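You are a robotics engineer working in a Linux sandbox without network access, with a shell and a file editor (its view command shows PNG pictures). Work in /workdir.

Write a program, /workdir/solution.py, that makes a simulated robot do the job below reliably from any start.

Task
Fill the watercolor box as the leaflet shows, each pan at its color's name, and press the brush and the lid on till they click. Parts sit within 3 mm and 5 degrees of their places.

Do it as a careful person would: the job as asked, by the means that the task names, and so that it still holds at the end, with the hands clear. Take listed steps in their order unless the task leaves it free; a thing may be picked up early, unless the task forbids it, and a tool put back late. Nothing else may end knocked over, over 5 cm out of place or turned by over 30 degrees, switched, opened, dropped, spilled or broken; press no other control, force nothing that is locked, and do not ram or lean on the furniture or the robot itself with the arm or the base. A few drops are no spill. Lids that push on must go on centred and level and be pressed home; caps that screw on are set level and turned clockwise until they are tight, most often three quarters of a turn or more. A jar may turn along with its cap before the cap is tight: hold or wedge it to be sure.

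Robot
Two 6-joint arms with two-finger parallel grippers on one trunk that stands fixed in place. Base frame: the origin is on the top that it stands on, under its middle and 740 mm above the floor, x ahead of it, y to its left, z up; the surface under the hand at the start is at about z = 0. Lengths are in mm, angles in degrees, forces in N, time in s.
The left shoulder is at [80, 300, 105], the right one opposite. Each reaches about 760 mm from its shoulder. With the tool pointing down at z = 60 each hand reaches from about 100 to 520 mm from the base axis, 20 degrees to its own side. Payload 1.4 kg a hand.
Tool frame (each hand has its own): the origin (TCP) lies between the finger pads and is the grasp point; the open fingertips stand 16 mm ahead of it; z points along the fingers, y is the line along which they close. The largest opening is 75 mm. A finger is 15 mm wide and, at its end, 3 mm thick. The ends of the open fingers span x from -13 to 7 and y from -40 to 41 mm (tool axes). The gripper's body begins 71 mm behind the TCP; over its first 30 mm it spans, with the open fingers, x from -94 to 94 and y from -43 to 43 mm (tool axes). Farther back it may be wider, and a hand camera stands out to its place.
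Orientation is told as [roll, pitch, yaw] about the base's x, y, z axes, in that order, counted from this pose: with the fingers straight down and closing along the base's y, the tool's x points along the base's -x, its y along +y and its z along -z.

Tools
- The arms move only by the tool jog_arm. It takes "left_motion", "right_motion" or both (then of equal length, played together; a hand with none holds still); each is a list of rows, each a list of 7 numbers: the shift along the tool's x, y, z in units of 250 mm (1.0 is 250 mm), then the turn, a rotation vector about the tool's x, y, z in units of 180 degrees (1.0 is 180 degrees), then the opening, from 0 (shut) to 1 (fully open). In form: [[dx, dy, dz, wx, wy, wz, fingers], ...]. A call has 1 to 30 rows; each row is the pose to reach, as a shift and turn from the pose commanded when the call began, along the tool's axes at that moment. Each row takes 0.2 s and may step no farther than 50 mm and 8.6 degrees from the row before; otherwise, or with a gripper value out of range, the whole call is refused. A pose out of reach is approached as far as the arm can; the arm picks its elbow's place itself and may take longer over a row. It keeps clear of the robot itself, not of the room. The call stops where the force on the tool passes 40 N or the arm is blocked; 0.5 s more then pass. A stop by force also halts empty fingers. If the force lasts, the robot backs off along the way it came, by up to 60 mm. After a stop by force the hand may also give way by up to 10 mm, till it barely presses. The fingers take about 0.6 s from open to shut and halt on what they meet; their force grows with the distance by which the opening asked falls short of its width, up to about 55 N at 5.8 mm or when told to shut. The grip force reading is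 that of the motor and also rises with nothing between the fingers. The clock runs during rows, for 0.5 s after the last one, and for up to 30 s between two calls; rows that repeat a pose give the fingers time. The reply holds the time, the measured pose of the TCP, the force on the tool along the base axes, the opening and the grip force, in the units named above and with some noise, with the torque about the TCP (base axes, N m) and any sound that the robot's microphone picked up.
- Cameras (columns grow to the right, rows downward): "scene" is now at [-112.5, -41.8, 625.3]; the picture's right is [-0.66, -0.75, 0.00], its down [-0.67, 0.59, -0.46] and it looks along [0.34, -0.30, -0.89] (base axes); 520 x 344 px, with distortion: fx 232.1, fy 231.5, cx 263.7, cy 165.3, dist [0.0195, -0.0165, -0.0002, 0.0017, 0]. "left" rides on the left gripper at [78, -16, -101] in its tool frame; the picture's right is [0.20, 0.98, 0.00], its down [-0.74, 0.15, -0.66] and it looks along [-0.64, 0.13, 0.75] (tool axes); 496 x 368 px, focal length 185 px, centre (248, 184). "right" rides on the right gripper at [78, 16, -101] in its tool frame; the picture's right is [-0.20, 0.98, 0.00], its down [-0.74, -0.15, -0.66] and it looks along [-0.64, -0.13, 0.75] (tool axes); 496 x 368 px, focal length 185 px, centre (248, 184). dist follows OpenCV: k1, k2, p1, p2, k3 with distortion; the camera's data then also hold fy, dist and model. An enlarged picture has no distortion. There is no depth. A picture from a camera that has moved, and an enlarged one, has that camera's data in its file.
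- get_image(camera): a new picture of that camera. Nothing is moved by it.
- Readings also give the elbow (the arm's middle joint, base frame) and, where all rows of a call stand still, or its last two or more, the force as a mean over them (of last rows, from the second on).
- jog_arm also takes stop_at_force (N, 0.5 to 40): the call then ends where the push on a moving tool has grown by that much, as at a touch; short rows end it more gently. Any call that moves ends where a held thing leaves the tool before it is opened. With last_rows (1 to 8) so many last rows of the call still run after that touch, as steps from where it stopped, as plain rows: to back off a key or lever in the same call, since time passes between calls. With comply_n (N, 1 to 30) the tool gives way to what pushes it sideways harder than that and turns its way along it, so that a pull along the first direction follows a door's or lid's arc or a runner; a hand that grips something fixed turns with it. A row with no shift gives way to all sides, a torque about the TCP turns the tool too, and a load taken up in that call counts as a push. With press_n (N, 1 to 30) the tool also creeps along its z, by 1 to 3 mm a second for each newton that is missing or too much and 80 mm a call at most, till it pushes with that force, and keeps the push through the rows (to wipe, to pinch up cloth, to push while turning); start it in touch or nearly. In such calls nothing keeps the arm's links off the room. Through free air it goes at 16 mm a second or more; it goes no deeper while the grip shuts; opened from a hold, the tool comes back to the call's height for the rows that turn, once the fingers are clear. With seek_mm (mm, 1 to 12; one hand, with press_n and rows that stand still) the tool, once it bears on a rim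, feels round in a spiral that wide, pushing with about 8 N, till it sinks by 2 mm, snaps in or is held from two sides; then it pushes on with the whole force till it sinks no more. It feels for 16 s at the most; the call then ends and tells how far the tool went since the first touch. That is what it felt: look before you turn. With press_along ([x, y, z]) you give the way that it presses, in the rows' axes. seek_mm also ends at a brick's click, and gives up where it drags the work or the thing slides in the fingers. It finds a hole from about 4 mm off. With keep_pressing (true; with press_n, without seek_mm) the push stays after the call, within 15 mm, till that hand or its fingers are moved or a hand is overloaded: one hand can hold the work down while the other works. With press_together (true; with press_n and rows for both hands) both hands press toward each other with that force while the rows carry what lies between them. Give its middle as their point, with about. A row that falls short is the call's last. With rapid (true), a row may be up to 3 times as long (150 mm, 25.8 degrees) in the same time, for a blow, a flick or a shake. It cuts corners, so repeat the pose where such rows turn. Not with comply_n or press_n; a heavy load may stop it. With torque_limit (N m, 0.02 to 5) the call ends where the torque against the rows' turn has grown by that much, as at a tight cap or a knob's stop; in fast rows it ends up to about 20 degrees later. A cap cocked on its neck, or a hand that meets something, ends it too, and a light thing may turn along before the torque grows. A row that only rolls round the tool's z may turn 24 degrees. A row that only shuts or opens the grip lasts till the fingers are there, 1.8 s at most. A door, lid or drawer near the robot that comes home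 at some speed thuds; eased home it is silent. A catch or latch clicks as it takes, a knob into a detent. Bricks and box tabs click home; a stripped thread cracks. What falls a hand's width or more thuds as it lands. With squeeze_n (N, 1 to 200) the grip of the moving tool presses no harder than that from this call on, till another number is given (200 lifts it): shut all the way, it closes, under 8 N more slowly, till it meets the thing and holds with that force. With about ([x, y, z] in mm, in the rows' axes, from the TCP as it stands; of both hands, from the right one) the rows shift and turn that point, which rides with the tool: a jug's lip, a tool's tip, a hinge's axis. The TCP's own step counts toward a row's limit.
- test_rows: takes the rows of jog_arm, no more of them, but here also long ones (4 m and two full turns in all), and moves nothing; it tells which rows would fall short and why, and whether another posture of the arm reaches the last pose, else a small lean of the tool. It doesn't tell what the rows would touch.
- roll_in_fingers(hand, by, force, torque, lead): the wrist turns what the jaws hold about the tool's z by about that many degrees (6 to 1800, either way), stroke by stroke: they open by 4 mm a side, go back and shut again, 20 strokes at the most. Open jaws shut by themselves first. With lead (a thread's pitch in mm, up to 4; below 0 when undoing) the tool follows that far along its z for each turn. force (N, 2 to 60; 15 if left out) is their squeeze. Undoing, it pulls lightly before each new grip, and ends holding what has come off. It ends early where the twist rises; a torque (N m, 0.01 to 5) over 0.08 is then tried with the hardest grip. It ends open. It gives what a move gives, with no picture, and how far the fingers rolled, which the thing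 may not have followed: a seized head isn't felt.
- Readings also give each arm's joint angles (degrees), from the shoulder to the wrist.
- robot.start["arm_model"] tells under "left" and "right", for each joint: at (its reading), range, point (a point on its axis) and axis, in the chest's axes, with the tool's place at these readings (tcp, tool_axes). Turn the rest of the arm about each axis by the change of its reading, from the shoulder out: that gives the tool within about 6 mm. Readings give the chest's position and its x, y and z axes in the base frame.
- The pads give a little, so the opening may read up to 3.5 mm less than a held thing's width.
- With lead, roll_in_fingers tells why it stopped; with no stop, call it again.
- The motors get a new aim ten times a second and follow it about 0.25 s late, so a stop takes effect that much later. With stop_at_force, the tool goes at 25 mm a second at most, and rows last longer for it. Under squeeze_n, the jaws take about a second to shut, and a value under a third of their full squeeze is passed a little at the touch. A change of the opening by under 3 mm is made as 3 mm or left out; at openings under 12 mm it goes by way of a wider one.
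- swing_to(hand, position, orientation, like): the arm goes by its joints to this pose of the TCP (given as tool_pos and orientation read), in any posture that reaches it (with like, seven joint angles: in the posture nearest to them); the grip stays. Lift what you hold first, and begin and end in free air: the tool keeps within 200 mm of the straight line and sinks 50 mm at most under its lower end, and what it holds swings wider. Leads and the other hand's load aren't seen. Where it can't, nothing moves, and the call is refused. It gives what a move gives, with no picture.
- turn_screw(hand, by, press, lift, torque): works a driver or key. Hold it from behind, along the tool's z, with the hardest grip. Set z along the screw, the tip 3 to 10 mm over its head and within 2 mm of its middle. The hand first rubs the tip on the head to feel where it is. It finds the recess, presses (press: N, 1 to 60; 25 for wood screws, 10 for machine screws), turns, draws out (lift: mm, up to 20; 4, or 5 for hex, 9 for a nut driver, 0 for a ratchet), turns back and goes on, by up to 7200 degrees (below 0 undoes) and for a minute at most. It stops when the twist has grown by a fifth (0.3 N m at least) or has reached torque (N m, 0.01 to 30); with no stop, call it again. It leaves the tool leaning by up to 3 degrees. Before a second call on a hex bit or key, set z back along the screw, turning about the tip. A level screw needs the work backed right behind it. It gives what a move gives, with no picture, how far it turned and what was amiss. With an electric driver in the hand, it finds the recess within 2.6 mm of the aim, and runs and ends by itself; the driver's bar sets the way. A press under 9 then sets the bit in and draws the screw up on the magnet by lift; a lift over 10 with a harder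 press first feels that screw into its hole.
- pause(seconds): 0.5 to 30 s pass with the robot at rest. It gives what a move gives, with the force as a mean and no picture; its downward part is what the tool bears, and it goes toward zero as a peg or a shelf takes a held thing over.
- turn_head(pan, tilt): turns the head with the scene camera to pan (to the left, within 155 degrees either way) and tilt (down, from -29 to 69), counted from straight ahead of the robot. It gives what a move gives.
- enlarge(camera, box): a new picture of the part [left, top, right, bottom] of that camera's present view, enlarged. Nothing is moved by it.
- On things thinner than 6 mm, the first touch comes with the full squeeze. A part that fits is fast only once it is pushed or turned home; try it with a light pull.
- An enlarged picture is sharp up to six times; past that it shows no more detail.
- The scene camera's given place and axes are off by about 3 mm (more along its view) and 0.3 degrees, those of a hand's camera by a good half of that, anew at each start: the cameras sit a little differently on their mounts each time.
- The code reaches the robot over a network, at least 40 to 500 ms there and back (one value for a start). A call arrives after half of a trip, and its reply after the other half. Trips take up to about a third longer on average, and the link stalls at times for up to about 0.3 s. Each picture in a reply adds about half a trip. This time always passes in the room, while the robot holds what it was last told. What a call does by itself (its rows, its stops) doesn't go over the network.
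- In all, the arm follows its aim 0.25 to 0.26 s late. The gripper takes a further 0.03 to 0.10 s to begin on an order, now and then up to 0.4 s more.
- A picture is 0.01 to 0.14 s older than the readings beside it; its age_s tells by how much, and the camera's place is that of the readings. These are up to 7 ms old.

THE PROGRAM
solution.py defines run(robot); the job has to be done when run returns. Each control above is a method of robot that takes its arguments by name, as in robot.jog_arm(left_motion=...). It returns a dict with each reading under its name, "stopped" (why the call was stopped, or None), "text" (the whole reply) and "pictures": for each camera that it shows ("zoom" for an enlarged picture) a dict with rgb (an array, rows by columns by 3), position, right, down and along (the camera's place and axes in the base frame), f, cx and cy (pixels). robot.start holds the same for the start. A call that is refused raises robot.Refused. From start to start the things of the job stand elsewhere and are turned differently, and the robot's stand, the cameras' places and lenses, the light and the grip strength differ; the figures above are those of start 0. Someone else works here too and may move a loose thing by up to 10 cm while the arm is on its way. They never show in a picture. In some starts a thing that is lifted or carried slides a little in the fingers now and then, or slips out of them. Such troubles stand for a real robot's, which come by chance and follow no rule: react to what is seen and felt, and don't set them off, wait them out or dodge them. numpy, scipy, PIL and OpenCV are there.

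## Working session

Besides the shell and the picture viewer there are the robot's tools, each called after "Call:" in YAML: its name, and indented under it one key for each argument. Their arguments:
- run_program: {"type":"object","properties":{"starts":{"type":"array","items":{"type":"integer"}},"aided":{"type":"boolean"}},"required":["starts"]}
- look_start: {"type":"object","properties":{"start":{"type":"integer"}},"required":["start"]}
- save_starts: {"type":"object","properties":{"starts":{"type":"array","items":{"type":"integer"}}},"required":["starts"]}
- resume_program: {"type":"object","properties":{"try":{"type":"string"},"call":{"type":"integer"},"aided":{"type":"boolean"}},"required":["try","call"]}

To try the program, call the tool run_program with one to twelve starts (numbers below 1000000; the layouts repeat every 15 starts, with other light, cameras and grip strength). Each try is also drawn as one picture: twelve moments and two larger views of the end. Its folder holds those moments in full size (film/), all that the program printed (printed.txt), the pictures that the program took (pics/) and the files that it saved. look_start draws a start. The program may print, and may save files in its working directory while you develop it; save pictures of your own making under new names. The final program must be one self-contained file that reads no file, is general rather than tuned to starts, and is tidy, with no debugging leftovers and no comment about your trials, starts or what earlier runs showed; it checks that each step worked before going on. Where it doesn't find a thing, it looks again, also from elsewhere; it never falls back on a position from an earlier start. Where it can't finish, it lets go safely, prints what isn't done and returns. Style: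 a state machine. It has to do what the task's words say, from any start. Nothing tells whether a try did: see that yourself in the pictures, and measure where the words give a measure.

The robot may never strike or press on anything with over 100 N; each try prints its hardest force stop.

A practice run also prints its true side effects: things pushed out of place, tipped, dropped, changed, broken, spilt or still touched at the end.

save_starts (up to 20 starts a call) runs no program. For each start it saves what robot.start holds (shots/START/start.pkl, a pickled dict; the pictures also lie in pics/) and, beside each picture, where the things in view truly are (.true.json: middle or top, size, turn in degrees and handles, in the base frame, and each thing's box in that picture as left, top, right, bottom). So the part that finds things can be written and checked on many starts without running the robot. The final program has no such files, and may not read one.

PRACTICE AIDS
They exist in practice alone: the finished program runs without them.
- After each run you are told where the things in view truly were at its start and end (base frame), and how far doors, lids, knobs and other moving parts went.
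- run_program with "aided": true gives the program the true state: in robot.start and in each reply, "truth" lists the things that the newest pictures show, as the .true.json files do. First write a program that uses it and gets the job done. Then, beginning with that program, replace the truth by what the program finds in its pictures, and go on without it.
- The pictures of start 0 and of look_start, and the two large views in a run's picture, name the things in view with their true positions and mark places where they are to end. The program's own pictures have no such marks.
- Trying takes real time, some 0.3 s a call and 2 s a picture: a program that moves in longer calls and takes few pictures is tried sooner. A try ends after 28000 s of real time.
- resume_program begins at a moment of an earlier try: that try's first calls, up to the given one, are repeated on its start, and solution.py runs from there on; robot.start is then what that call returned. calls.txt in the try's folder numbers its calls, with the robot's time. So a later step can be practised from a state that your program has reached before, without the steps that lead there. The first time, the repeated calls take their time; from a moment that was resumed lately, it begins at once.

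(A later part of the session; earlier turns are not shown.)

Call:
run_program:
  starts: [100,101,102,103,104,105,106,107,108,109,110,111]

```text
start 100: the program ran to its end; ended at 983 s after 792 calls; force stops 0; side effects: none; picture: runs/049_start100/film.png
truly, at the start (base frame, mm): watercolor tray middle [457.0, -87.0, 14.0], turned -108.0 degrees; yellow paint pan middle [191.0, -163.0, 7.0], turned -118.0 degrees; orange paint pan middle [185.0, -268.0, 7.0], turned 166.0 degrees; red paint pan middle [67.0, 121.0, 7.0], turned 161.0 degrees; pink paint pan middle [79.0, -27.0, 7.0], turned -107.0 degrees; purple paint pan middle [53.0, -152.0, 7.0], turned -33.0 degrees; blue paint pan middle [301.0, 85.0, 7.0], turned -42.0 degrees; teal paint pan middle [243.0, 144.0, 7.0], turned 31.0 degrees; green paint pan middle [207.0, -6.0, 7.0], turned -3.0 degrees; brown paint pan middle [279.0, -102.0, 7.0], turned -76.0 degrees; black paint pan middle [122.0, 114.0, 7.0], turned -152.0 degrees; amber vial middle [358.0, 113.0, 15.0], turned -35.0 degrees; steel water cup middle [271.0, -18.0, 14.0], turned -121.0 degrees; square mixing dish middle [197.0, 232.0, 9.0], turned 154.0 degrees; clear lid middle [752.0, 42.0, 30.0], turned 7.0 degrees; leaflet middle [588.0, 252.0, 143.0], turned 10.0 degrees
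truly, at the end (base frame, mm): watercolor tray middle [396.0, -173.0, 14.0], turned -108.0 degrees; yellow paint pan middle [456.0, -85.0, 15.0], turned -107.0 degrees; orange paint pan middle [447.0, -114.0, 15.0], turned 72.0 degrees; red paint pan middle [439.0, -141.0, 15.0], turned -108.0 degrees; pink paint pan middle [430.0, -169.0, 15.0], turned 72.0 degrees; purple paint pan middle [421.0, -196.0, 15.0], turned -108.0 degrees; blue paint pan middle [397.0, -66.0, 15.0], turned -108.0 degrees; teal paint pan middle [388.0, -94.0, 15.0], turned -108.0 degrees; green paint pan middle [379.0, -122.0, 15.0], turned 72.0 degrees; brown paint pan middle [371.0, -150.0, 15.0], turned -108.0 degrees; black paint pan middle [361.0, -177.0, 15.0], turned -108.0 degrees; amber vial middle [418.0, -237.0, 23.0], turned -95.0 degrees; steel water cup middle [395.0, -278.0, 22.0], turned 172.0 degrees; square mixing dish middle [337.0, -256.0, 17.0], turned 162.0 degrees; travel brush middle [406.0, -139.0, 23.0], turned -107.0 degrees; clear lid middle [752.0, 42.0, 30.0], turned 7.0 degrees
vial: the fingers do not hold it
vial: it, or the tray, is nowhere to be seen
vial: it, or the tray, is nowhere to be seen
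vial: it, or the tray, is nowhere to be seen
dish: the fingers did not get down beside it
cup: it is not where it was
Not done: vial, lid

start 101: the program ran to its end; ended at 455 s after 449 calls; force stops 0; side effects: none; picture: runs/049_start101/film.png
truly, at the start (base frame, mm): watercolor tray middle [256.0, -292.0, 14.0], turned -86.0 degrees; yellow paint pan middle [227.0, -57.0, 7.0], turned 153.0 degrees; orange paint pan middle [82.0, -42.0, 7.0], turned 38.0 degrees; red paint pan middle [400.0, 115.0, 7.0], turned -55.0 degrees; pink paint pan middle [256.0, 31.0, 7.0], turned 140.0 degrees; purple paint pan middle [129.0, 75.0, 7.0], turned 88.0 degrees; blue paint pan middle [439.0, -167.0, 7.0], turned -82.0 degrees; teal paint pan middle [377.0, -110.0, 7.0], turned -92.0 degrees; green paint pan middle [315.0, -97.0, 7.0], turned 73.0 degrees; brown paint pan middle [87.0, -144.0, 7.0], turned 121.0 degrees; black paint pan middle [491.0, -84.0, 7.0], turned -80.0 degrees; amber vial middle [173.0, -460.0, 15.0], turned 103.0 degrees; steel water cup middle [390.0, -296.0, 14.0], turned -65.0 degrees; square mixing dish middle [434.0, -13.0, 9.0], turned 170.0 degrees; travel brush middle [399.0, -409.0, 17.0], turned -62.0 degrees; clear lid middle [161.0, -663.0, 30.0], turned -24.0 degrees
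truly, at the end (base frame, mm): watercolor tray middle [256.0, -292.0, 14.0], turned -86.0 degrees; yellow paint pan middle [280.0, -188.0, 15.0], turned 94.0 degrees; orange paint pan middle [282.0, -217.0, 15.0], turned 94.0 degrees; red paint pan middle [284.0, -246.0, 15.0], turned -86.0 degrees; pink paint pan middle [286.0, -274.0, 15.0], turned 94.0 degrees; purple paint pan middle [288.0, -304.0, 15.0], turned -86.0 degrees; blue paint pan middle [218.0, -193.0, 15.0], turned -86.0 degrees; teal paint pan middle [220.0, -222.0, 15.0], turned -86.0 degrees; green paint pan middle [222.0, -251.0, 15.0], turned -86.0 degrees; brown paint pan middle [224.0, -279.0, 15.0], turned 94.0 degrees; black paint pan middle [227.0, -308.0, 15.0], turned -86.0 degrees; amber vial middle [295.0, -342.0, 23.0], turned -118.0 degrees; steel water cup middle [295.0, -388.0, 22.0], turned 46.0 degrees; square mixing dish middle [233.0, -390.0, 17.0], turned -176.0 degrees; travel brush middle [254.0, -256.0, 23.0], turned -85.0 degrees; clear lid middle [256.0, -292.0, 38.0], turned 94.0 degrees
purple: it is not where it was
The box is filled and closed.

start 102: the program ran to its end; ended at 495 s after 426 calls; force stops 0; side effects: none; picture: runs/049_start102/film.png
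truly, at the start (base frame, mm): watercolor tray middle [274.0, -252.0, 14.0], turned -93.0 degrees; yellow paint pan middle [249.0, 75.0, 7.0], turned -119.0 degrees; orange paint pan middle [89.0, 44.0, 7.0], turned 13.0 degrees; red paint pan middle [344.0, 92.0, 7.0], turned -77.0 degrees; pink paint pan middle [210.0, 210.0, 7.0], turned 99.0 degrees; purple paint pan middle [196.0, 117.0, 7.0], turned -15.0 degrees; blue paint pan middle [443.0, -91.0, 7.0], turned -7.0 degrees; teal paint pan middle [282.0, -71.0, 7.0], turned -155.0 degrees; green paint pan middle [369.0, -58.0, 7.0], turned -48.0 degrees; brown paint pan middle [152.0, 8.0, 7.0], turned 172.0 degrees; black paint pan middle [301.0, 10.0, 7.0], turned 116.0 degrees; amber vial middle [456.0, -342.0, 15.0], turned -127.0 degrees; steel water cup middle [411.0, -183.0, 14.0], turned 24.0 degrees; square mixing dish middle [443.0, 195.0, 9.0], turned -9.0 degrees; travel brush middle [388.0, -330.0, 17.0], turned -90.0 degrees; clear lid middle [261.0, -568.0, 30.0], turned 177.0 degrees
truly, at the end (base frame, mm): watercolor tray middle [275.0, -252.0, 14.0], turned -93.0 degrees; yellow paint pan middle [311.0, -152.0, 15.0], turned -93.0 degrees; orange paint pan middle [309.0, -180.0, 15.0], turned -93.0 degrees; red paint pan middle [308.0, -209.0, 15.0], turned -93.0 degrees; pink paint pan middle [306.0, -238.0, 15.0], turned -93.0 degrees; purple paint pan middle [305.0, -267.0, 15.0], turned -93.0 degrees; blue paint pan middle [248.0, -148.0, 15.0], turned 87.0 degrees; teal paint pan middle [247.0, -177.0, 15.0], turned -93.0 degrees; green paint pan middle [245.0, -206.0, 15.0], turned 87.0 degrees; brown paint pan middle [245.0, -235.0, 15.0], turned 87.0 degrees; black paint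 pan middle [243.0, -264.0, 15.0], turned 87.0 degrees; amber vial middle [307.0, -307.0, 23.0], turned -24.0 degrees; steel water cup middle [301.0, -352.0, 22.0], turned 97.0 degrees; square mixing dish middle [240.0, -346.0, 17.0], turned 177.0 degrees; travel brush middle [276.0, -216.0, 23.0], turned -93.0 degrees; clear lid middle [275.0, -252.0, 38.0], turned -93.0 degrees
The box is filled and closed.

start 103: the program ran to its end; ended at 506 s after 427 calls; force stops 0; side effects: none; picture: runs/049_start103/film.png
truly, at the start (base frame, mm): watercolor tray middle [223.0, -343.0, 14.0], turned 99.0 degrees; yellow paint pan middle [285.0, -143.0, 7.0], turned -101.0 degrees; orange paint pan middle [123.0, 8.0, 7.0], turned 72.0 degrees; red paint pan middle [380.0, 98.0, 7.0], turned -22.0 degrees; pink paint pan middle [389.0, 33.0, 7.0], turned 15.0 degrees; purple paint pan middle [270.0, 25.0, 7.0], turned 6.0 degrees; blue paint pan middle [362.0, -78.0, 7.0], turned -109.0 degrees; teal paint pan middle [405.0, -212.0, 7.0], turned 32.0 degrees; green paint pan middle [293.0, -72.0, 7.0], turned 80.0 degrees; brown paint pan middle [218.0, -71.0, 7.0], turned -53.0 degrees; black paint pan middle [435.0, -128.0, 7.0], turned 59.0 degrees; amber vial middle [571.0, -21.0, 15.0], turned 174.0 degrees; steel water cup middle [141.0, -82.0, 14.0], turned -33.0 degrees; square mixing dish middle [514.0, -54.0, 9.0], turned 27.0 degrees; travel brush middle [384.0, -419.0, 17.0], turned -118.0 degrees; clear lid middle [331.0, -677.0, 30.0], turned 178.0 degrees
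truly, at the end (base frame, mm): watercolor tray middle [223.0, -343.0, 14.0], turned 99.0 degrees; yellow paint pan middle [207.0, -448.0, 15.0], turned 99.0 degrees; orange paint pan middle [203.0, -419.0, 15.0], turned 99.0 degrees; red paint pan middle [199.0, -391.0, 15.0], turned 99.0 degrees; pink paint pan middle [195.0, -362.0, 15.0], turned 99.0 degrees; purple paint pan middle [190.0, -334.0, 15.0], turned -81.0 degrees; blue paint pan middle [269.0, -438.0, 15.0], turned 99.0 degrees; teal paint pan middle [264.0, -410.0, 15.0], turned 99.0 degrees; green paint pan middle [260.0, -381.0, 15.0], turned -82.0 degrees; brown paint pan middle [255.0, -352.0, 15.0], turned -81.0 degrees; black paint pan middle [252.0, -324.0, 15.0], turned -81.0 degrees; amber vial middle [180.0, -295.0, 23.0], turned 78.0 degrees; steel water cup middle [178.0, -250.0, 22.0], turned -54.0 degrees; square mixing dish middle [238.0, -244.0, 17.0], turned -82.0 degrees; travel brush middle [228.0, -378.0, 23.0], turned 99.0 degrees; clear lid middle [223.0, -343.0, 38.0], turned 98.0 degrees
The box is filled and closed.

start 104: the program ran to its end; ended at 671 s after 450 calls; force stops 0; side effects: none; picture: runs/049_start104/film.png
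truly, at the start (base frame, mm): watercolor tray middle [276.0, -325.0, 14.0], turned -97.0 degrees; yellow paint pan middle [244.0, -25.0, 7.0], turned 89.0 degrees; orange paint pan middle [147.0, -43.0, 7.0], turned 152.0 degrees; red paint pan middle [409.0, 19.0, 7.0], turned 0.0 degrees; pink paint pan middle [357.0, 34.0, 7.0], turned -94.0 degrees; purple paint pan middle [226.0, 53.0, 7.0], turned 133.0 degrees; blue paint pan middle [405.0, -215.0, 7.0], turned 176.0 degrees; teal paint pan middle [306.0, -49.0, 7.0], turned -87.0 degrees; green paint pan middle [297.0, -141.0, 7.0], turned -97.0 degrees; brown paint pan middle [214.0, -144.0, 7.0], turned -172.0 degrees; black paint pan middle [437.0, -122.0, 7.0], turned -104.0 degrees; amber vial middle [440.0, -441.0, 15.0], turned 124.0 degrees; steel water cup middle [128.0, -163.0, 14.0], turned -53.0 degrees; square mixing dish middle [441.0, -52.0, 9.0], turned 68.0 degrees; travel brush middle [406.0, -336.0, 17.0], turned -81.0 degrees; clear lid middle [301.0, -596.0, 30.0], turned -169.0 degrees
truly, at the end (base frame, mm): watercolor tray middle [276.0, -325.0, 14.0], turned -97.0 degrees; yellow paint pan middle [319.0, -228.0, 15.0], turned -97.0 degrees; orange paint pan middle [316.0, -257.0, 15.0], turned 83.0 degrees; red paint pan middle [312.0, -286.0, 15.0], turned -97.0 degrees; pink paint pan middle [308.0, -314.0, 15.0], turned -97.0 degrees; purple paint pan middle [305.0, -343.0, 15.0], turned -97.0 degrees; blue paint pan middle [258.0, -220.0, 15.0], turned 82.0 degrees; teal paint pan middle [254.0, -249.0, 15.0], turned -97.0 degrees; green paint pan middle [250.0, -277.0, 15.0], turned 83.0 degrees; brown paint pan middle [246.0, -307.0, 15.0], turned 82.0 degrees; black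 paint pan middle [243.0, -335.0, 15.0], turned -97.0 degrees; amber vial middle [303.0, -382.0, 23.0], turned -123.0 degrees; steel water cup middle [294.0, -427.0, 22.0], turned -61.0 degrees; square mixing dish middle [233.0, -416.0, 17.0], turned 83.0 degrees; travel brush middle [280.0, -290.0, 23.0], turned -97.0 degrees; clear lid middle [276.0, -325.0, 38.0], turned 82.0 degrees
The box is filled and closed.

start 105: the program ran to its end; ended at 614 s after 582 calls; force stops 0; side effects: none; picture: runs/049_start105/film.png
truly, at the start (base frame, mm): watercolor tray middle [293.0, -309.0, 14.0], turned -90.0 degrees; yellow paint pan middle [185.0, 10.0, 7.0], turned -116.0 degrees; orange paint pan middle [109.0, -27.0, 7.0], turned -58.0 degrees; red paint pan middle [260.0, -6.0, 7.0], turned 47.0 degrees; pink paint pan middle [267.0, 71.0, 7.0], turned 133.0 degrees; purple paint pan middle [109.0, 43.0, 7.0], turned 160.0 degrees; blue paint pan middle [439.0, -116.0, 7.0], turned -81.0 degrees; teal paint pan middle [318.0, -84.0, 7.0], turned -160.0 degrees; green paint pan middle [189.0, -204.0, 7.0], turned 171.0 degrees; brown paint pan middle [224.0, -95.0, 7.0], turned 74.0 degrees; black paint pan middle [372.0, -134.0, 7.0], turned -128.0 degrees; amber vial middle [147.0, -271.0, 15.0], turned 74.0 degrees; steel water cup middle [432.0, -270.0, 14.0], turned -76.0 degrees; square mixing dish middle [419.0, 50.0, 9.0], turned -57.0 degrees; travel brush middle [430.0, -419.0, 17.0], turned -75.0 degrees; clear lid middle [208.0, -689.0, 30.0], turned 37.0 degrees
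truly, at the end (base frame, mm): watercolor tray middle [293.0, -309.0, 14.0], turned -90.0 degrees; yellow paint pan middle [323.0, -207.0, 15.0], turned 90.0 degrees; orange paint pan middle [323.0, -236.0, 15.0], turned -90.0 degrees; red paint pan middle [324.0, -265.0, 15.0], turned 90.0 degrees; pink paint pan middle [324.0, -293.0, 15.0], turned 90.0 degrees; purple paint pan middle [324.0, -322.0, 15.0], turned -90.0 degrees; blue paint pan middle [261.0, -207.0, 15.0], turned 90.0 degrees; teal paint pan middle [262.0, -236.0, 15.0], turned 90.0 degrees; green paint pan middle [261.0, -265.0, 15.0], turned -90.0 degrees; brown paint pan middle [262.0, -294.0, 15.0], turned -90.0 degrees; black paint pan middle [262.0, -323.0, 15.0], turned -89.0 degrees; amber vial middle [165.0, -309.0, 10.0], turned -98.0 degrees; steel water cup middle [324.0, -408.0, 22.0], turned -105.0 degrees; square mixing dish middle [263.0, -404.0, 17.0], turned -90.0 degrees; travel brush middle [293.0, -273.0, 23.0], turned -90.0 degrees; clear lid middle [208.0, -689.0, 30.0], turned 37.0 degrees
vial: the right arm was stopped: stopped in row 6 (right hand): the held thing left the tool; the commanded pose is now the measured one
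vial: it, or the tray, is nowhere to be seen
vial: it, or the tray, is nowhere to be seen
vial: it, or the tray, is nowhere to be seen
Not done: vial, lid

start 106: the program ran to its end; ended at 780 s after 561 calls; force stops 0; side effects: none; picture: runs/049_start106/film.png
truly, at the start (base frame, mm): watercolor tray middle [533.0, 147.0, 14.0], turned -15.0 degrees; yellow paint pan middle [248.0, 9.0, 7.0], turned 32.0 degrees; orange paint pan middle [467.0, -32.0, 7.0], turned 101.0 degrees; red paint pan middle [98.0, 9.0, 7.0], turned 53.0 degrees; pink paint pan middle [295.0, -72.0, 7.0], turned -159.0 degrees; purple paint pan middle [327.0, -157.0, 7.0], turned 27.0 degrees; blue paint pan middle [213.0, 189.0, 7.0], turned 10.0 degrees; teal paint pan middle [263.0, 118.0, 7.0], turned 28.0 degrees; green paint pan middle [298.0, 66.0, 7.0], turned -28.0 degrees; brown paint pan middle [368.0, 61.0, 7.0], turned 154.0 degrees; black paint pan middle [135.0, 199.0, 7.0], turned -26.0 degrees; amber vial middle [526.0, 386.0, 15.0], turned 61.0 degrees; steel water cup middle [292.0, 225.0, 14.0], turned -165.0 degrees; square mixing dish middle [109.0, 130.0, 9.0], turned -3.0 degrees; travel brush middle [385.0, 310.0, 17.0], turned 68.0 degrees; clear lid middle [697.0, 395.0, 30.0], turned 143.0 degrees
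truly, at the end (base frame, mm): watercolor tray middle [234.0, -14.0, 14.0], turned -4.0 degrees; yellow paint pan middle [135.0, 23.0, 15.0], turned -4.0 degrees; orange paint pan middle [164.0, 21.0, 15.0], turned 176.0 degrees; red paint pan middle [193.0, 20.0, 15.0], turned 177.0 degrees; pink paint pan middle [222.0, 17.0, 15.0], turned 176.0 degrees; purple paint pan middle [250.0, 16.0, 15.0], turned -3.0 degrees; blue paint pan middle [131.0, -39.0, 15.0], turned 176.0 degrees; teal paint pan middle [160.0, -41.0, 15.0], turned 176.0 degrees; green paint pan middle [189.0, -43.0, 15.0], turned 176.0 degrees; brown paint pan middle [218.0, -44.0, 15.0], turned -4.0 degrees; black paint pan middle [247.0, -46.0, 15.0], turned -4.0 degrees; amber vial middle [290.0, 17.0, 23.0], turned 178.0 degrees; steel water cup middle [335.0, 10.0, 22.0], turned -140.0 degrees; square mixing dish middle [328.0, -50.0, 17.0], turned 86.0 degrees; travel brush middle [198.0, -12.0, 23.0], turned -4.0 degrees; clear lid middle [234.0, -14.0, 38.0], turned 177.0 degrees
The box is filled and closed.

start 107: the program ran to its end; ended at 636 s after 480 calls; force stops 0; side effects: none; picture: runs/049_start107/film.png
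truly, at the start (base frame, mm): watercolor tray middle [485.0, -132.0, 14.0], turned -109.0 degrees; yellow paint pan middle [235.0, -24.0, 7.0], turned -7.0 degrees; orange paint pan middle [328.0, -46.0, 7.0], turned 171.0 degrees; red paint pan middle [123.0, -8.0, 7.0], turned -13.0 degrees; pink paint pan middle [208.0, 88.0, 7.0], turned 2.0 degrees; purple paint pan middle [89.0, -90.0, 7.0], turned -86.0 degrees; blue paint pan middle [436.0, 77.0, 7.0], turned -9.0 degrees; teal paint pan middle [338.0, 113.0, 7.0], turned -14.0 degrees; green paint pan middle [338.0, 41.0, 7.0], turned -179.0 degrees; brown paint pan middle [282.0, -152.0, 7.0], turned -16.0 degrees; black paint pan middle [183.0, -22.0, 7.0], turned -10.0 degrees; amber vial middle [199.0, 209.0, 15.0], turned -163.0 degrees; steel water cup middle [435.0, 134.0, 14.0], turned 83.0 degrees; square mixing dish middle [250.0, 278.0, 9.0], turned 98.0 degrees; travel brush middle [566.0, 114.0, 17.0], turned 23.0 degrees; clear lid middle [796.0, -121.0, 30.0], turned 50.0 degrees
truly, at the end (base frame, mm): watercolor tray middle [241.0, -16.0, 14.0], turned -113.0 degrees; yellow paint pan middle [309.0, 66.0, 15.0], turned 67.0 degrees; orange paint pan middle [298.0, 39.0, 15.0], turned 67.0 degrees; red paint pan middle [287.0, 13.0, 15.0], turned 67.0 degrees; pink paint pan middle [276.0, -14.0, 15.0], turned -113.0 degrees; purple paint pan middle [264.0, -41.0, 15.0], turned -113.0 degrees; blue paint pan middle [252.0, 90.0, 15.0], turned 67.0 degrees; teal paint pan middle [241.0, 63.0, 15.0], turned -113.0 degrees; green paint pan middle [230.0, 37.0, 15.0], turned -113.0 degrees; brown paint pan middle [218.0, 10.0, 15.0], turned -113.0 degrees; black paint pan middle [207.0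, -17.0, 15.0], turned -113.0 degrees; amber vial middle [253.0, -78.0, 23.0], turned 130.0 degrees; steel water cup middle [232.0, -119.0, 22.0], turned 32.0 degrees; square mixing dish middle [176.0, -93.0, 17.0], turned -22.0 degrees; travel brush middle [255.0, 18.0, 23.0], turned -113.0 degrees; clear lid middle [241.0, -16.0, 38.0], turned 67.0 degrees
The box is filled and closed.

start 108: the program ran to its end; ended at 540 s after 403 calls; force stops 0; side effects: none; picture: runs/049_start108/film.png
truly, at the start (base frame, mm): watercolor tray middle [239.0, -251.0, 14.0], turned -84.0 degrees; yellow paint pan middle [277.0, 25.0, 7.0], turned -158.0 degrees; orange paint pan middle [199.0, -62.0, 7.0], turned 176.0 degrees; red paint pan middle [385.0, 115.0, 7.0], turned 82.0 degrees; pink paint pan middle [109.0, 100.0, 7.0], turned -164.0 degrees; purple paint pan middle [171.0, 134.0, 7.0], turned -14.0 degrees; blue paint pan middle [435.0, -63.0, 7.0], turned -100.0 degrees; teal paint pan middle [336.0, -9.0, 7.0], turned -88.0 degrees; green paint pan middle [267.0, -58.0, 7.0], turned -100.0 degrees; brown paint pan middle [38.0, -114.0, 7.0], turned 83.0 degrees; black paint pan middle [420.0, 2.0, 7.0], turned 151.0 degrees; amber vial middle [92.0, -52.0, 15.0], turned -75.0 degrees; steel water cup middle [414.0, -133.0, 14.0], turned 164.0 degrees; square mixing dish middle [483.0, 35.0, 9.0], turned 108.0 degrees; travel brush middle [404.0, -401.0, 17.0], turned -84.0 degrees; clear lid middle [253.0, -592.0, 30.0], turned 90.0 degrees
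truly, at the end (base frame, mm): watercolor tray middle [239.0, -251.0, 14.0], turned -84.0 degrees; yellow paint pan middle [258.0, -146.0, 15.0], turned 97.0 degrees; orange paint pan middle [262.0, -175.0, 15.0], turned 97.0 degrees; red paint pan middle [265.0, -204.0, 15.0], turned 97.0 degrees; pink paint pan middle [268.0, -233.0, 15.0], turned 97.0 degrees; purple paint pan middle [272.0, -261.0, 15.0], turned 96.0 degrees; blue paint pan middle [197.0, -153.0, 15.0], turned -84.0 degrees; teal paint pan middle [200.0, -182.0, 15.0], turned -84.0 degrees; green paint pan middle [203.0, -211.0, 15.0], turned -84.0 degrees; brown paint pan middle [207.0, -240.0, 15.0], turned 96.0 degrees; black paint pan middle [209.0, -268.0, 15.0], turned 96.0 degrees; amber vial middle [279.0, -300.0, 23.0], turned -24.0 degrees; steel water cup middle [281.0, -346.0, 22.0], turned 140.0 degrees; square mixing dish middle [220.0, -349.0, 17.0], turned 6.0 degrees; travel brush middle [235.0, -215.0, 23.0], turned -84.0 degrees; clear lid middle [239.0, -251.0, 38.0], turned -84.0 degrees
The box is filled and closed.

start 109: the program ran to its end; ended at 631 s after 554 calls; force stops 0; side effects: none; picture: runs/049_start109/film.png
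truly, at the start (base frame, mm): watercolor tray middle [503.0, -43.0, 14.0], turned 3.0 degrees; yellow paint pan middle [261.0, 21.0, 7.0], turned 17.0 degrees; orange paint pan middle [255.0, -67.0, 7.0], turned -18.0 degrees; red paint pan middle [92.0, 121.0, 7.0], turned -107.0 degrees; pink paint pan middle [166.0, 50.0, 7.0], turned 99.0 degrees; purple paint pan middle [213.0, -175.0, 7.0], turned 117.0 degrees; blue paint pan middle [377.0, 112.0, 7.0], turned -41.0 degrees; teal paint pan middle [298.0, 92.0, 7.0], turned 89.0 degrees; green paint pan middle [321.0, -53.0, 7.0], turned -34.0 degrees; brown paint pan middle [334.0, -215.0, 7.0], turned -112.0 degrees; black paint pan middle [316.0, 41.0, 7.0], turned -18.0 degrees; amber vial middle [285.0, 137.0, 15.0], turned 15.0 degrees; steel water cup middle [420.0, -163.0, 14.0], turned -75.0 degrees; square mixing dish middle [105.0, -48.0, 9.0], turned 77.0 degrees; travel brush middle [605.0, 118.0, 17.0], turned -29.0 degrees; clear lid middle [785.0, -20.0, 30.0], turned 83.0 degrees
truly, at the end (base frame, mm): watercolor tray middle [232.0, -6.0, 14.0], turned 5.0 degrees; yellow paint pan middle [128.0, 16.0, 15.0], turned 5.0 degrees; orange paint pan middle [157.0, 19.0, 15.0], turned 5.0 degrees; red paint pan middle [186.0, 21.0, 15.0], turned -175.0 degrees; pink paint pan middle [215.0, 24.0, 15.0], turned 5.0 degrees; purple paint pan middle [243.0, 26.0, 15.0], turned -176.0 degrees; blue paint pan middle [133.0, -45.0, 15.0], turned 5.0 degrees; teal paint pan middle [162.0, -43.0, 15.0], turned 5.0 degrees; green paint pan middle [191.0, -41.0, 15.0], turned -175.0 degrees; brown paint pan middle [219.0, -38.0, 15.0], turned 5.0 degrees; black paint pan middle [249.0, -35.0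, 15.0], turned -175.0 degrees; amber vial middle [282.0, 34.0, 23.0], turned -40.0 degrees; steel water cup middle [328.0, 33.0, 22.0], turned 155.0 degrees; square mixing dish middle [330.0, -28.0, 17.0], turned 95.0 degrees; travel brush middle [196.0, -9.0, 23.0], turned 4.0 degrees; clear lid middle [232.0, -6.0, 38.0], turned 4.0 degrees
The box is filled and closed.

start 110: the program ran to its end; ended at 490 s after 472 calls; force stops 0; side effects: none; picture: runs/049_start110/film.png
truly, at the start (base frame, mm): watercolor tray middle [211.0, 64.0, 14.0], turned -158.0 degrees; yellow paint pan middle [339.0, 223.0, 7.0], turned -7.0 degrees; orange paint pan middle [218.0, 371.0, 7.0], turned 156.0 degrees; red paint pan middle [308.0, 387.0, 7.0], turned 105.0 degrees; pink paint pan middle [261.0, 457.0, 7.0], turned 29.0 degrees; blue paint pan middle [316.0, 323.0, 7.0], turned -86.0 degrees; teal paint pan middle [423.0, 301.0, 7.0], turned 67.0 degrees; green paint pan middle [270.0, 261.0, 7.0], turned -51.0 degrees; brown paint pan middle [127.0, 225.0, 7.0], turned -71.0 degrees; black paint pan middle [413.0, 368.0, 7.0], turned -86.0 degrees; amber vial middle [468.0, 375.0, 15.0], turned 102.0 degrees; steel water cup middle [377.0, 487.0, 14.0], turned 119.0 degrees; square mixing dish middle [437.0, 168.0, 9.0], turned -157.0 degrees; travel brush middle [449.0, 35.0, 17.0], turned -92.0 degrees; clear lid middle [255.0, -251.0, 30.0], turned 86.0 degrees; wine can middle [510.0, -475.0, 48.0], turned 90.0 degrees
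truly, at the end (base frame, mm): watercolor tray middle [211.0, 64.0, 14.0], turned -158.0 degrees; yellow paint pan middle [317.0, 74.0, 15.0], turned -158.0 degrees; orange paint pan middle [290.0, 63.0, 15.0], turned 22.0 degrees; red paint pan middle [264.0, 51.0, 15.0], turned 22.0 degrees; pink paint pan middle [236.0, 41.0, 15.0], turned -158.0 degrees; purple paint pan middle [210.0, 30.0, 15.0], turned 23.0 degrees; blue paint pan middle [293.0, 131.0, 15.0], turned 22.0 degrees; teal paint pan middle [266.0, 120.0, 15.0], turned 22.0 degrees; green paint pan middle [240.0, 109.0, 15.0], turned 22.0 degrees; brown paint pan middle [213.0, 98.0, 15.0], turned -157.0 degrees; black paint pan middle [186.0, 87.0, 15.0], turned -158.0 degrees; amber vial middle [175.0, 12.0, 23.0], turned 34.0 degrees; steel water cup middle [131.0, -3.0, 22.0], turned 37.0 degrees; square mixing dish middle [111.0, 56.0, 17.0], turned -158.0 degrees; travel brush middle [244.0, 77.0, 23.0], turned -158.0 degrees; clear lid middle [211.0, 64.0, 38.0], turned 22.0 degrees
orange: it is not where it was
The box is filled and closed.

start 111: the program ran to its end; ended at 531 s after 486 calls; force stops 0; side effects: none; picture: runs/049_start111/film.png
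truly, at the start (base frame, mm): watercolor tray middle [508.0, -145.0, 14.0], turned 74.0 degrees; yellow paint pan middle [254.0, 7.0, 7.0], turned -137.0 degrees; orange paint pan middle [243.0, -83.0, 7.0], turned -20.0 degrees; red paint pan middle [167.0, 90.0, 7.0], turned 95.0 degrees; pink paint pan middle [92.0, 24.0, 7.0], turned 81.0 degrees; purple paint pan middle [242.0, -137.0, 7.0], turned 76.0 degrees; blue paint pan middle [343.0, 133.0, 7.0], turned -59.0 degrees; teal paint pan middle [340.0, 66.0, 7.0], turned -6.0 degrees; green paint pan middle [346.0, -34.0, 7.0], turned -20.0 degrees; brown paint pan middle [317.0, -138.0, 7.0], turned -63.0 degrees; black paint pan middle [193.0, 17.0, 7.0], turned 10.0 degrees; amber vial middle [182.0, -144.0, 15.0], turned -66.0 degrees; steel water cup middle [409.0, 110.0, 14.0], turned -33.0 degrees; square mixing dish middle [239.0, 149.0, 9.0], turned 10.0 degrees; travel brush middle [534.0, 63.0, 17.0], turned 1.0 degrees; clear lid middle [785.0, -134.0, 30.0], turned -142.0 degrees
truly, at the end (base frame, mm): watercolor tray middle [245.0, -22.0, 14.0], turned 72.0 degrees; yellow paint pan middle [184.0, -110.0, 15.0], turned -108.0 degrees; orange paint pan middle [193.0, -82.0, 15.0], turned -108.0 degrees; red paint pan middle [202.0, -55.0, 15.0], turned 72.0 degrees; pink paint pan middle [211.0, -27.0, 15.0], turned 72.0 degrees; purple paint pan middle [220.0, 0.0, 15.0], turned 72.0 degrees; blue paint pan middle [243.0, -129.0, 15.0], turned 72.0 degrees; teal paint pan middle [252.0, -101.0, 15.0], turned -108.0 degrees; green paint pan middle [261.0, -74.0, 15.0], turned -108.0 degrees; brown paint pan middle [270.0, -46.0, 15.0], turned -108.0 degrees; black paint pan middle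 [279.0, -18.0, 15.0], turned 73.0 degrees; amber vial middle [227.0, 39.0, 23.0], turned 151.0 degrees; steel water cup middle [246.0, 82.0, 22.0], turned -67.0 degrees; square mixing dish middle [303.0, 60.0, 17.0], turned -108.0 degrees; travel brush middle [234.0, -56.0, 23.0], turned 72.0 degrees; clear lid middle [245.0, -22.0, 38.0], turned -108.0 degrees
teal: it is not where it was
The box is filled and closed.
```

```bash
cd /workdir; ls; ls src; wc -l src/*.py; ls runs | tail -30
```

```text
dev
e1.py
mont.py
pics
runs
shots
solution.py
src
src_019
src_022
src_036
src_037
src_040
src_045
src_047
src_048
start0
sub.py
p1_geometry.py
p2_pictures.py
p3_things.py
p4_outlines.py
p4b_finding.py
p5_arm.py
p6_planner.py
p7_bench.py
p8_plans.py
p9_job.py
   195 src/p1_geometry.py
   115 src/p2_pictures.py
   169 src/p3_things.py
   265 src/p4_outlines.py
   206 src/p4b_finding.py
   224 src/p5_arm.py
   186 src/p6_planner.py
   401 src/p7_bench.py
   211 src/p8_plans.py
   471 src/p9_job.py
  2443 total
047_start81
047_start82
047_start83
047_start84
047_start85
047_start86
047_start87
047_start88
047_start89
047_start90
047_start91
047_start92
048_start55
048_start76
048_start77
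048_start79
048_start96
048_start97
049_start100
049_start101
049_start102
049_start103
049_start104
049_start105
049_start106
049_start107
049_start108
049_start109
049_start110
049_start111
```

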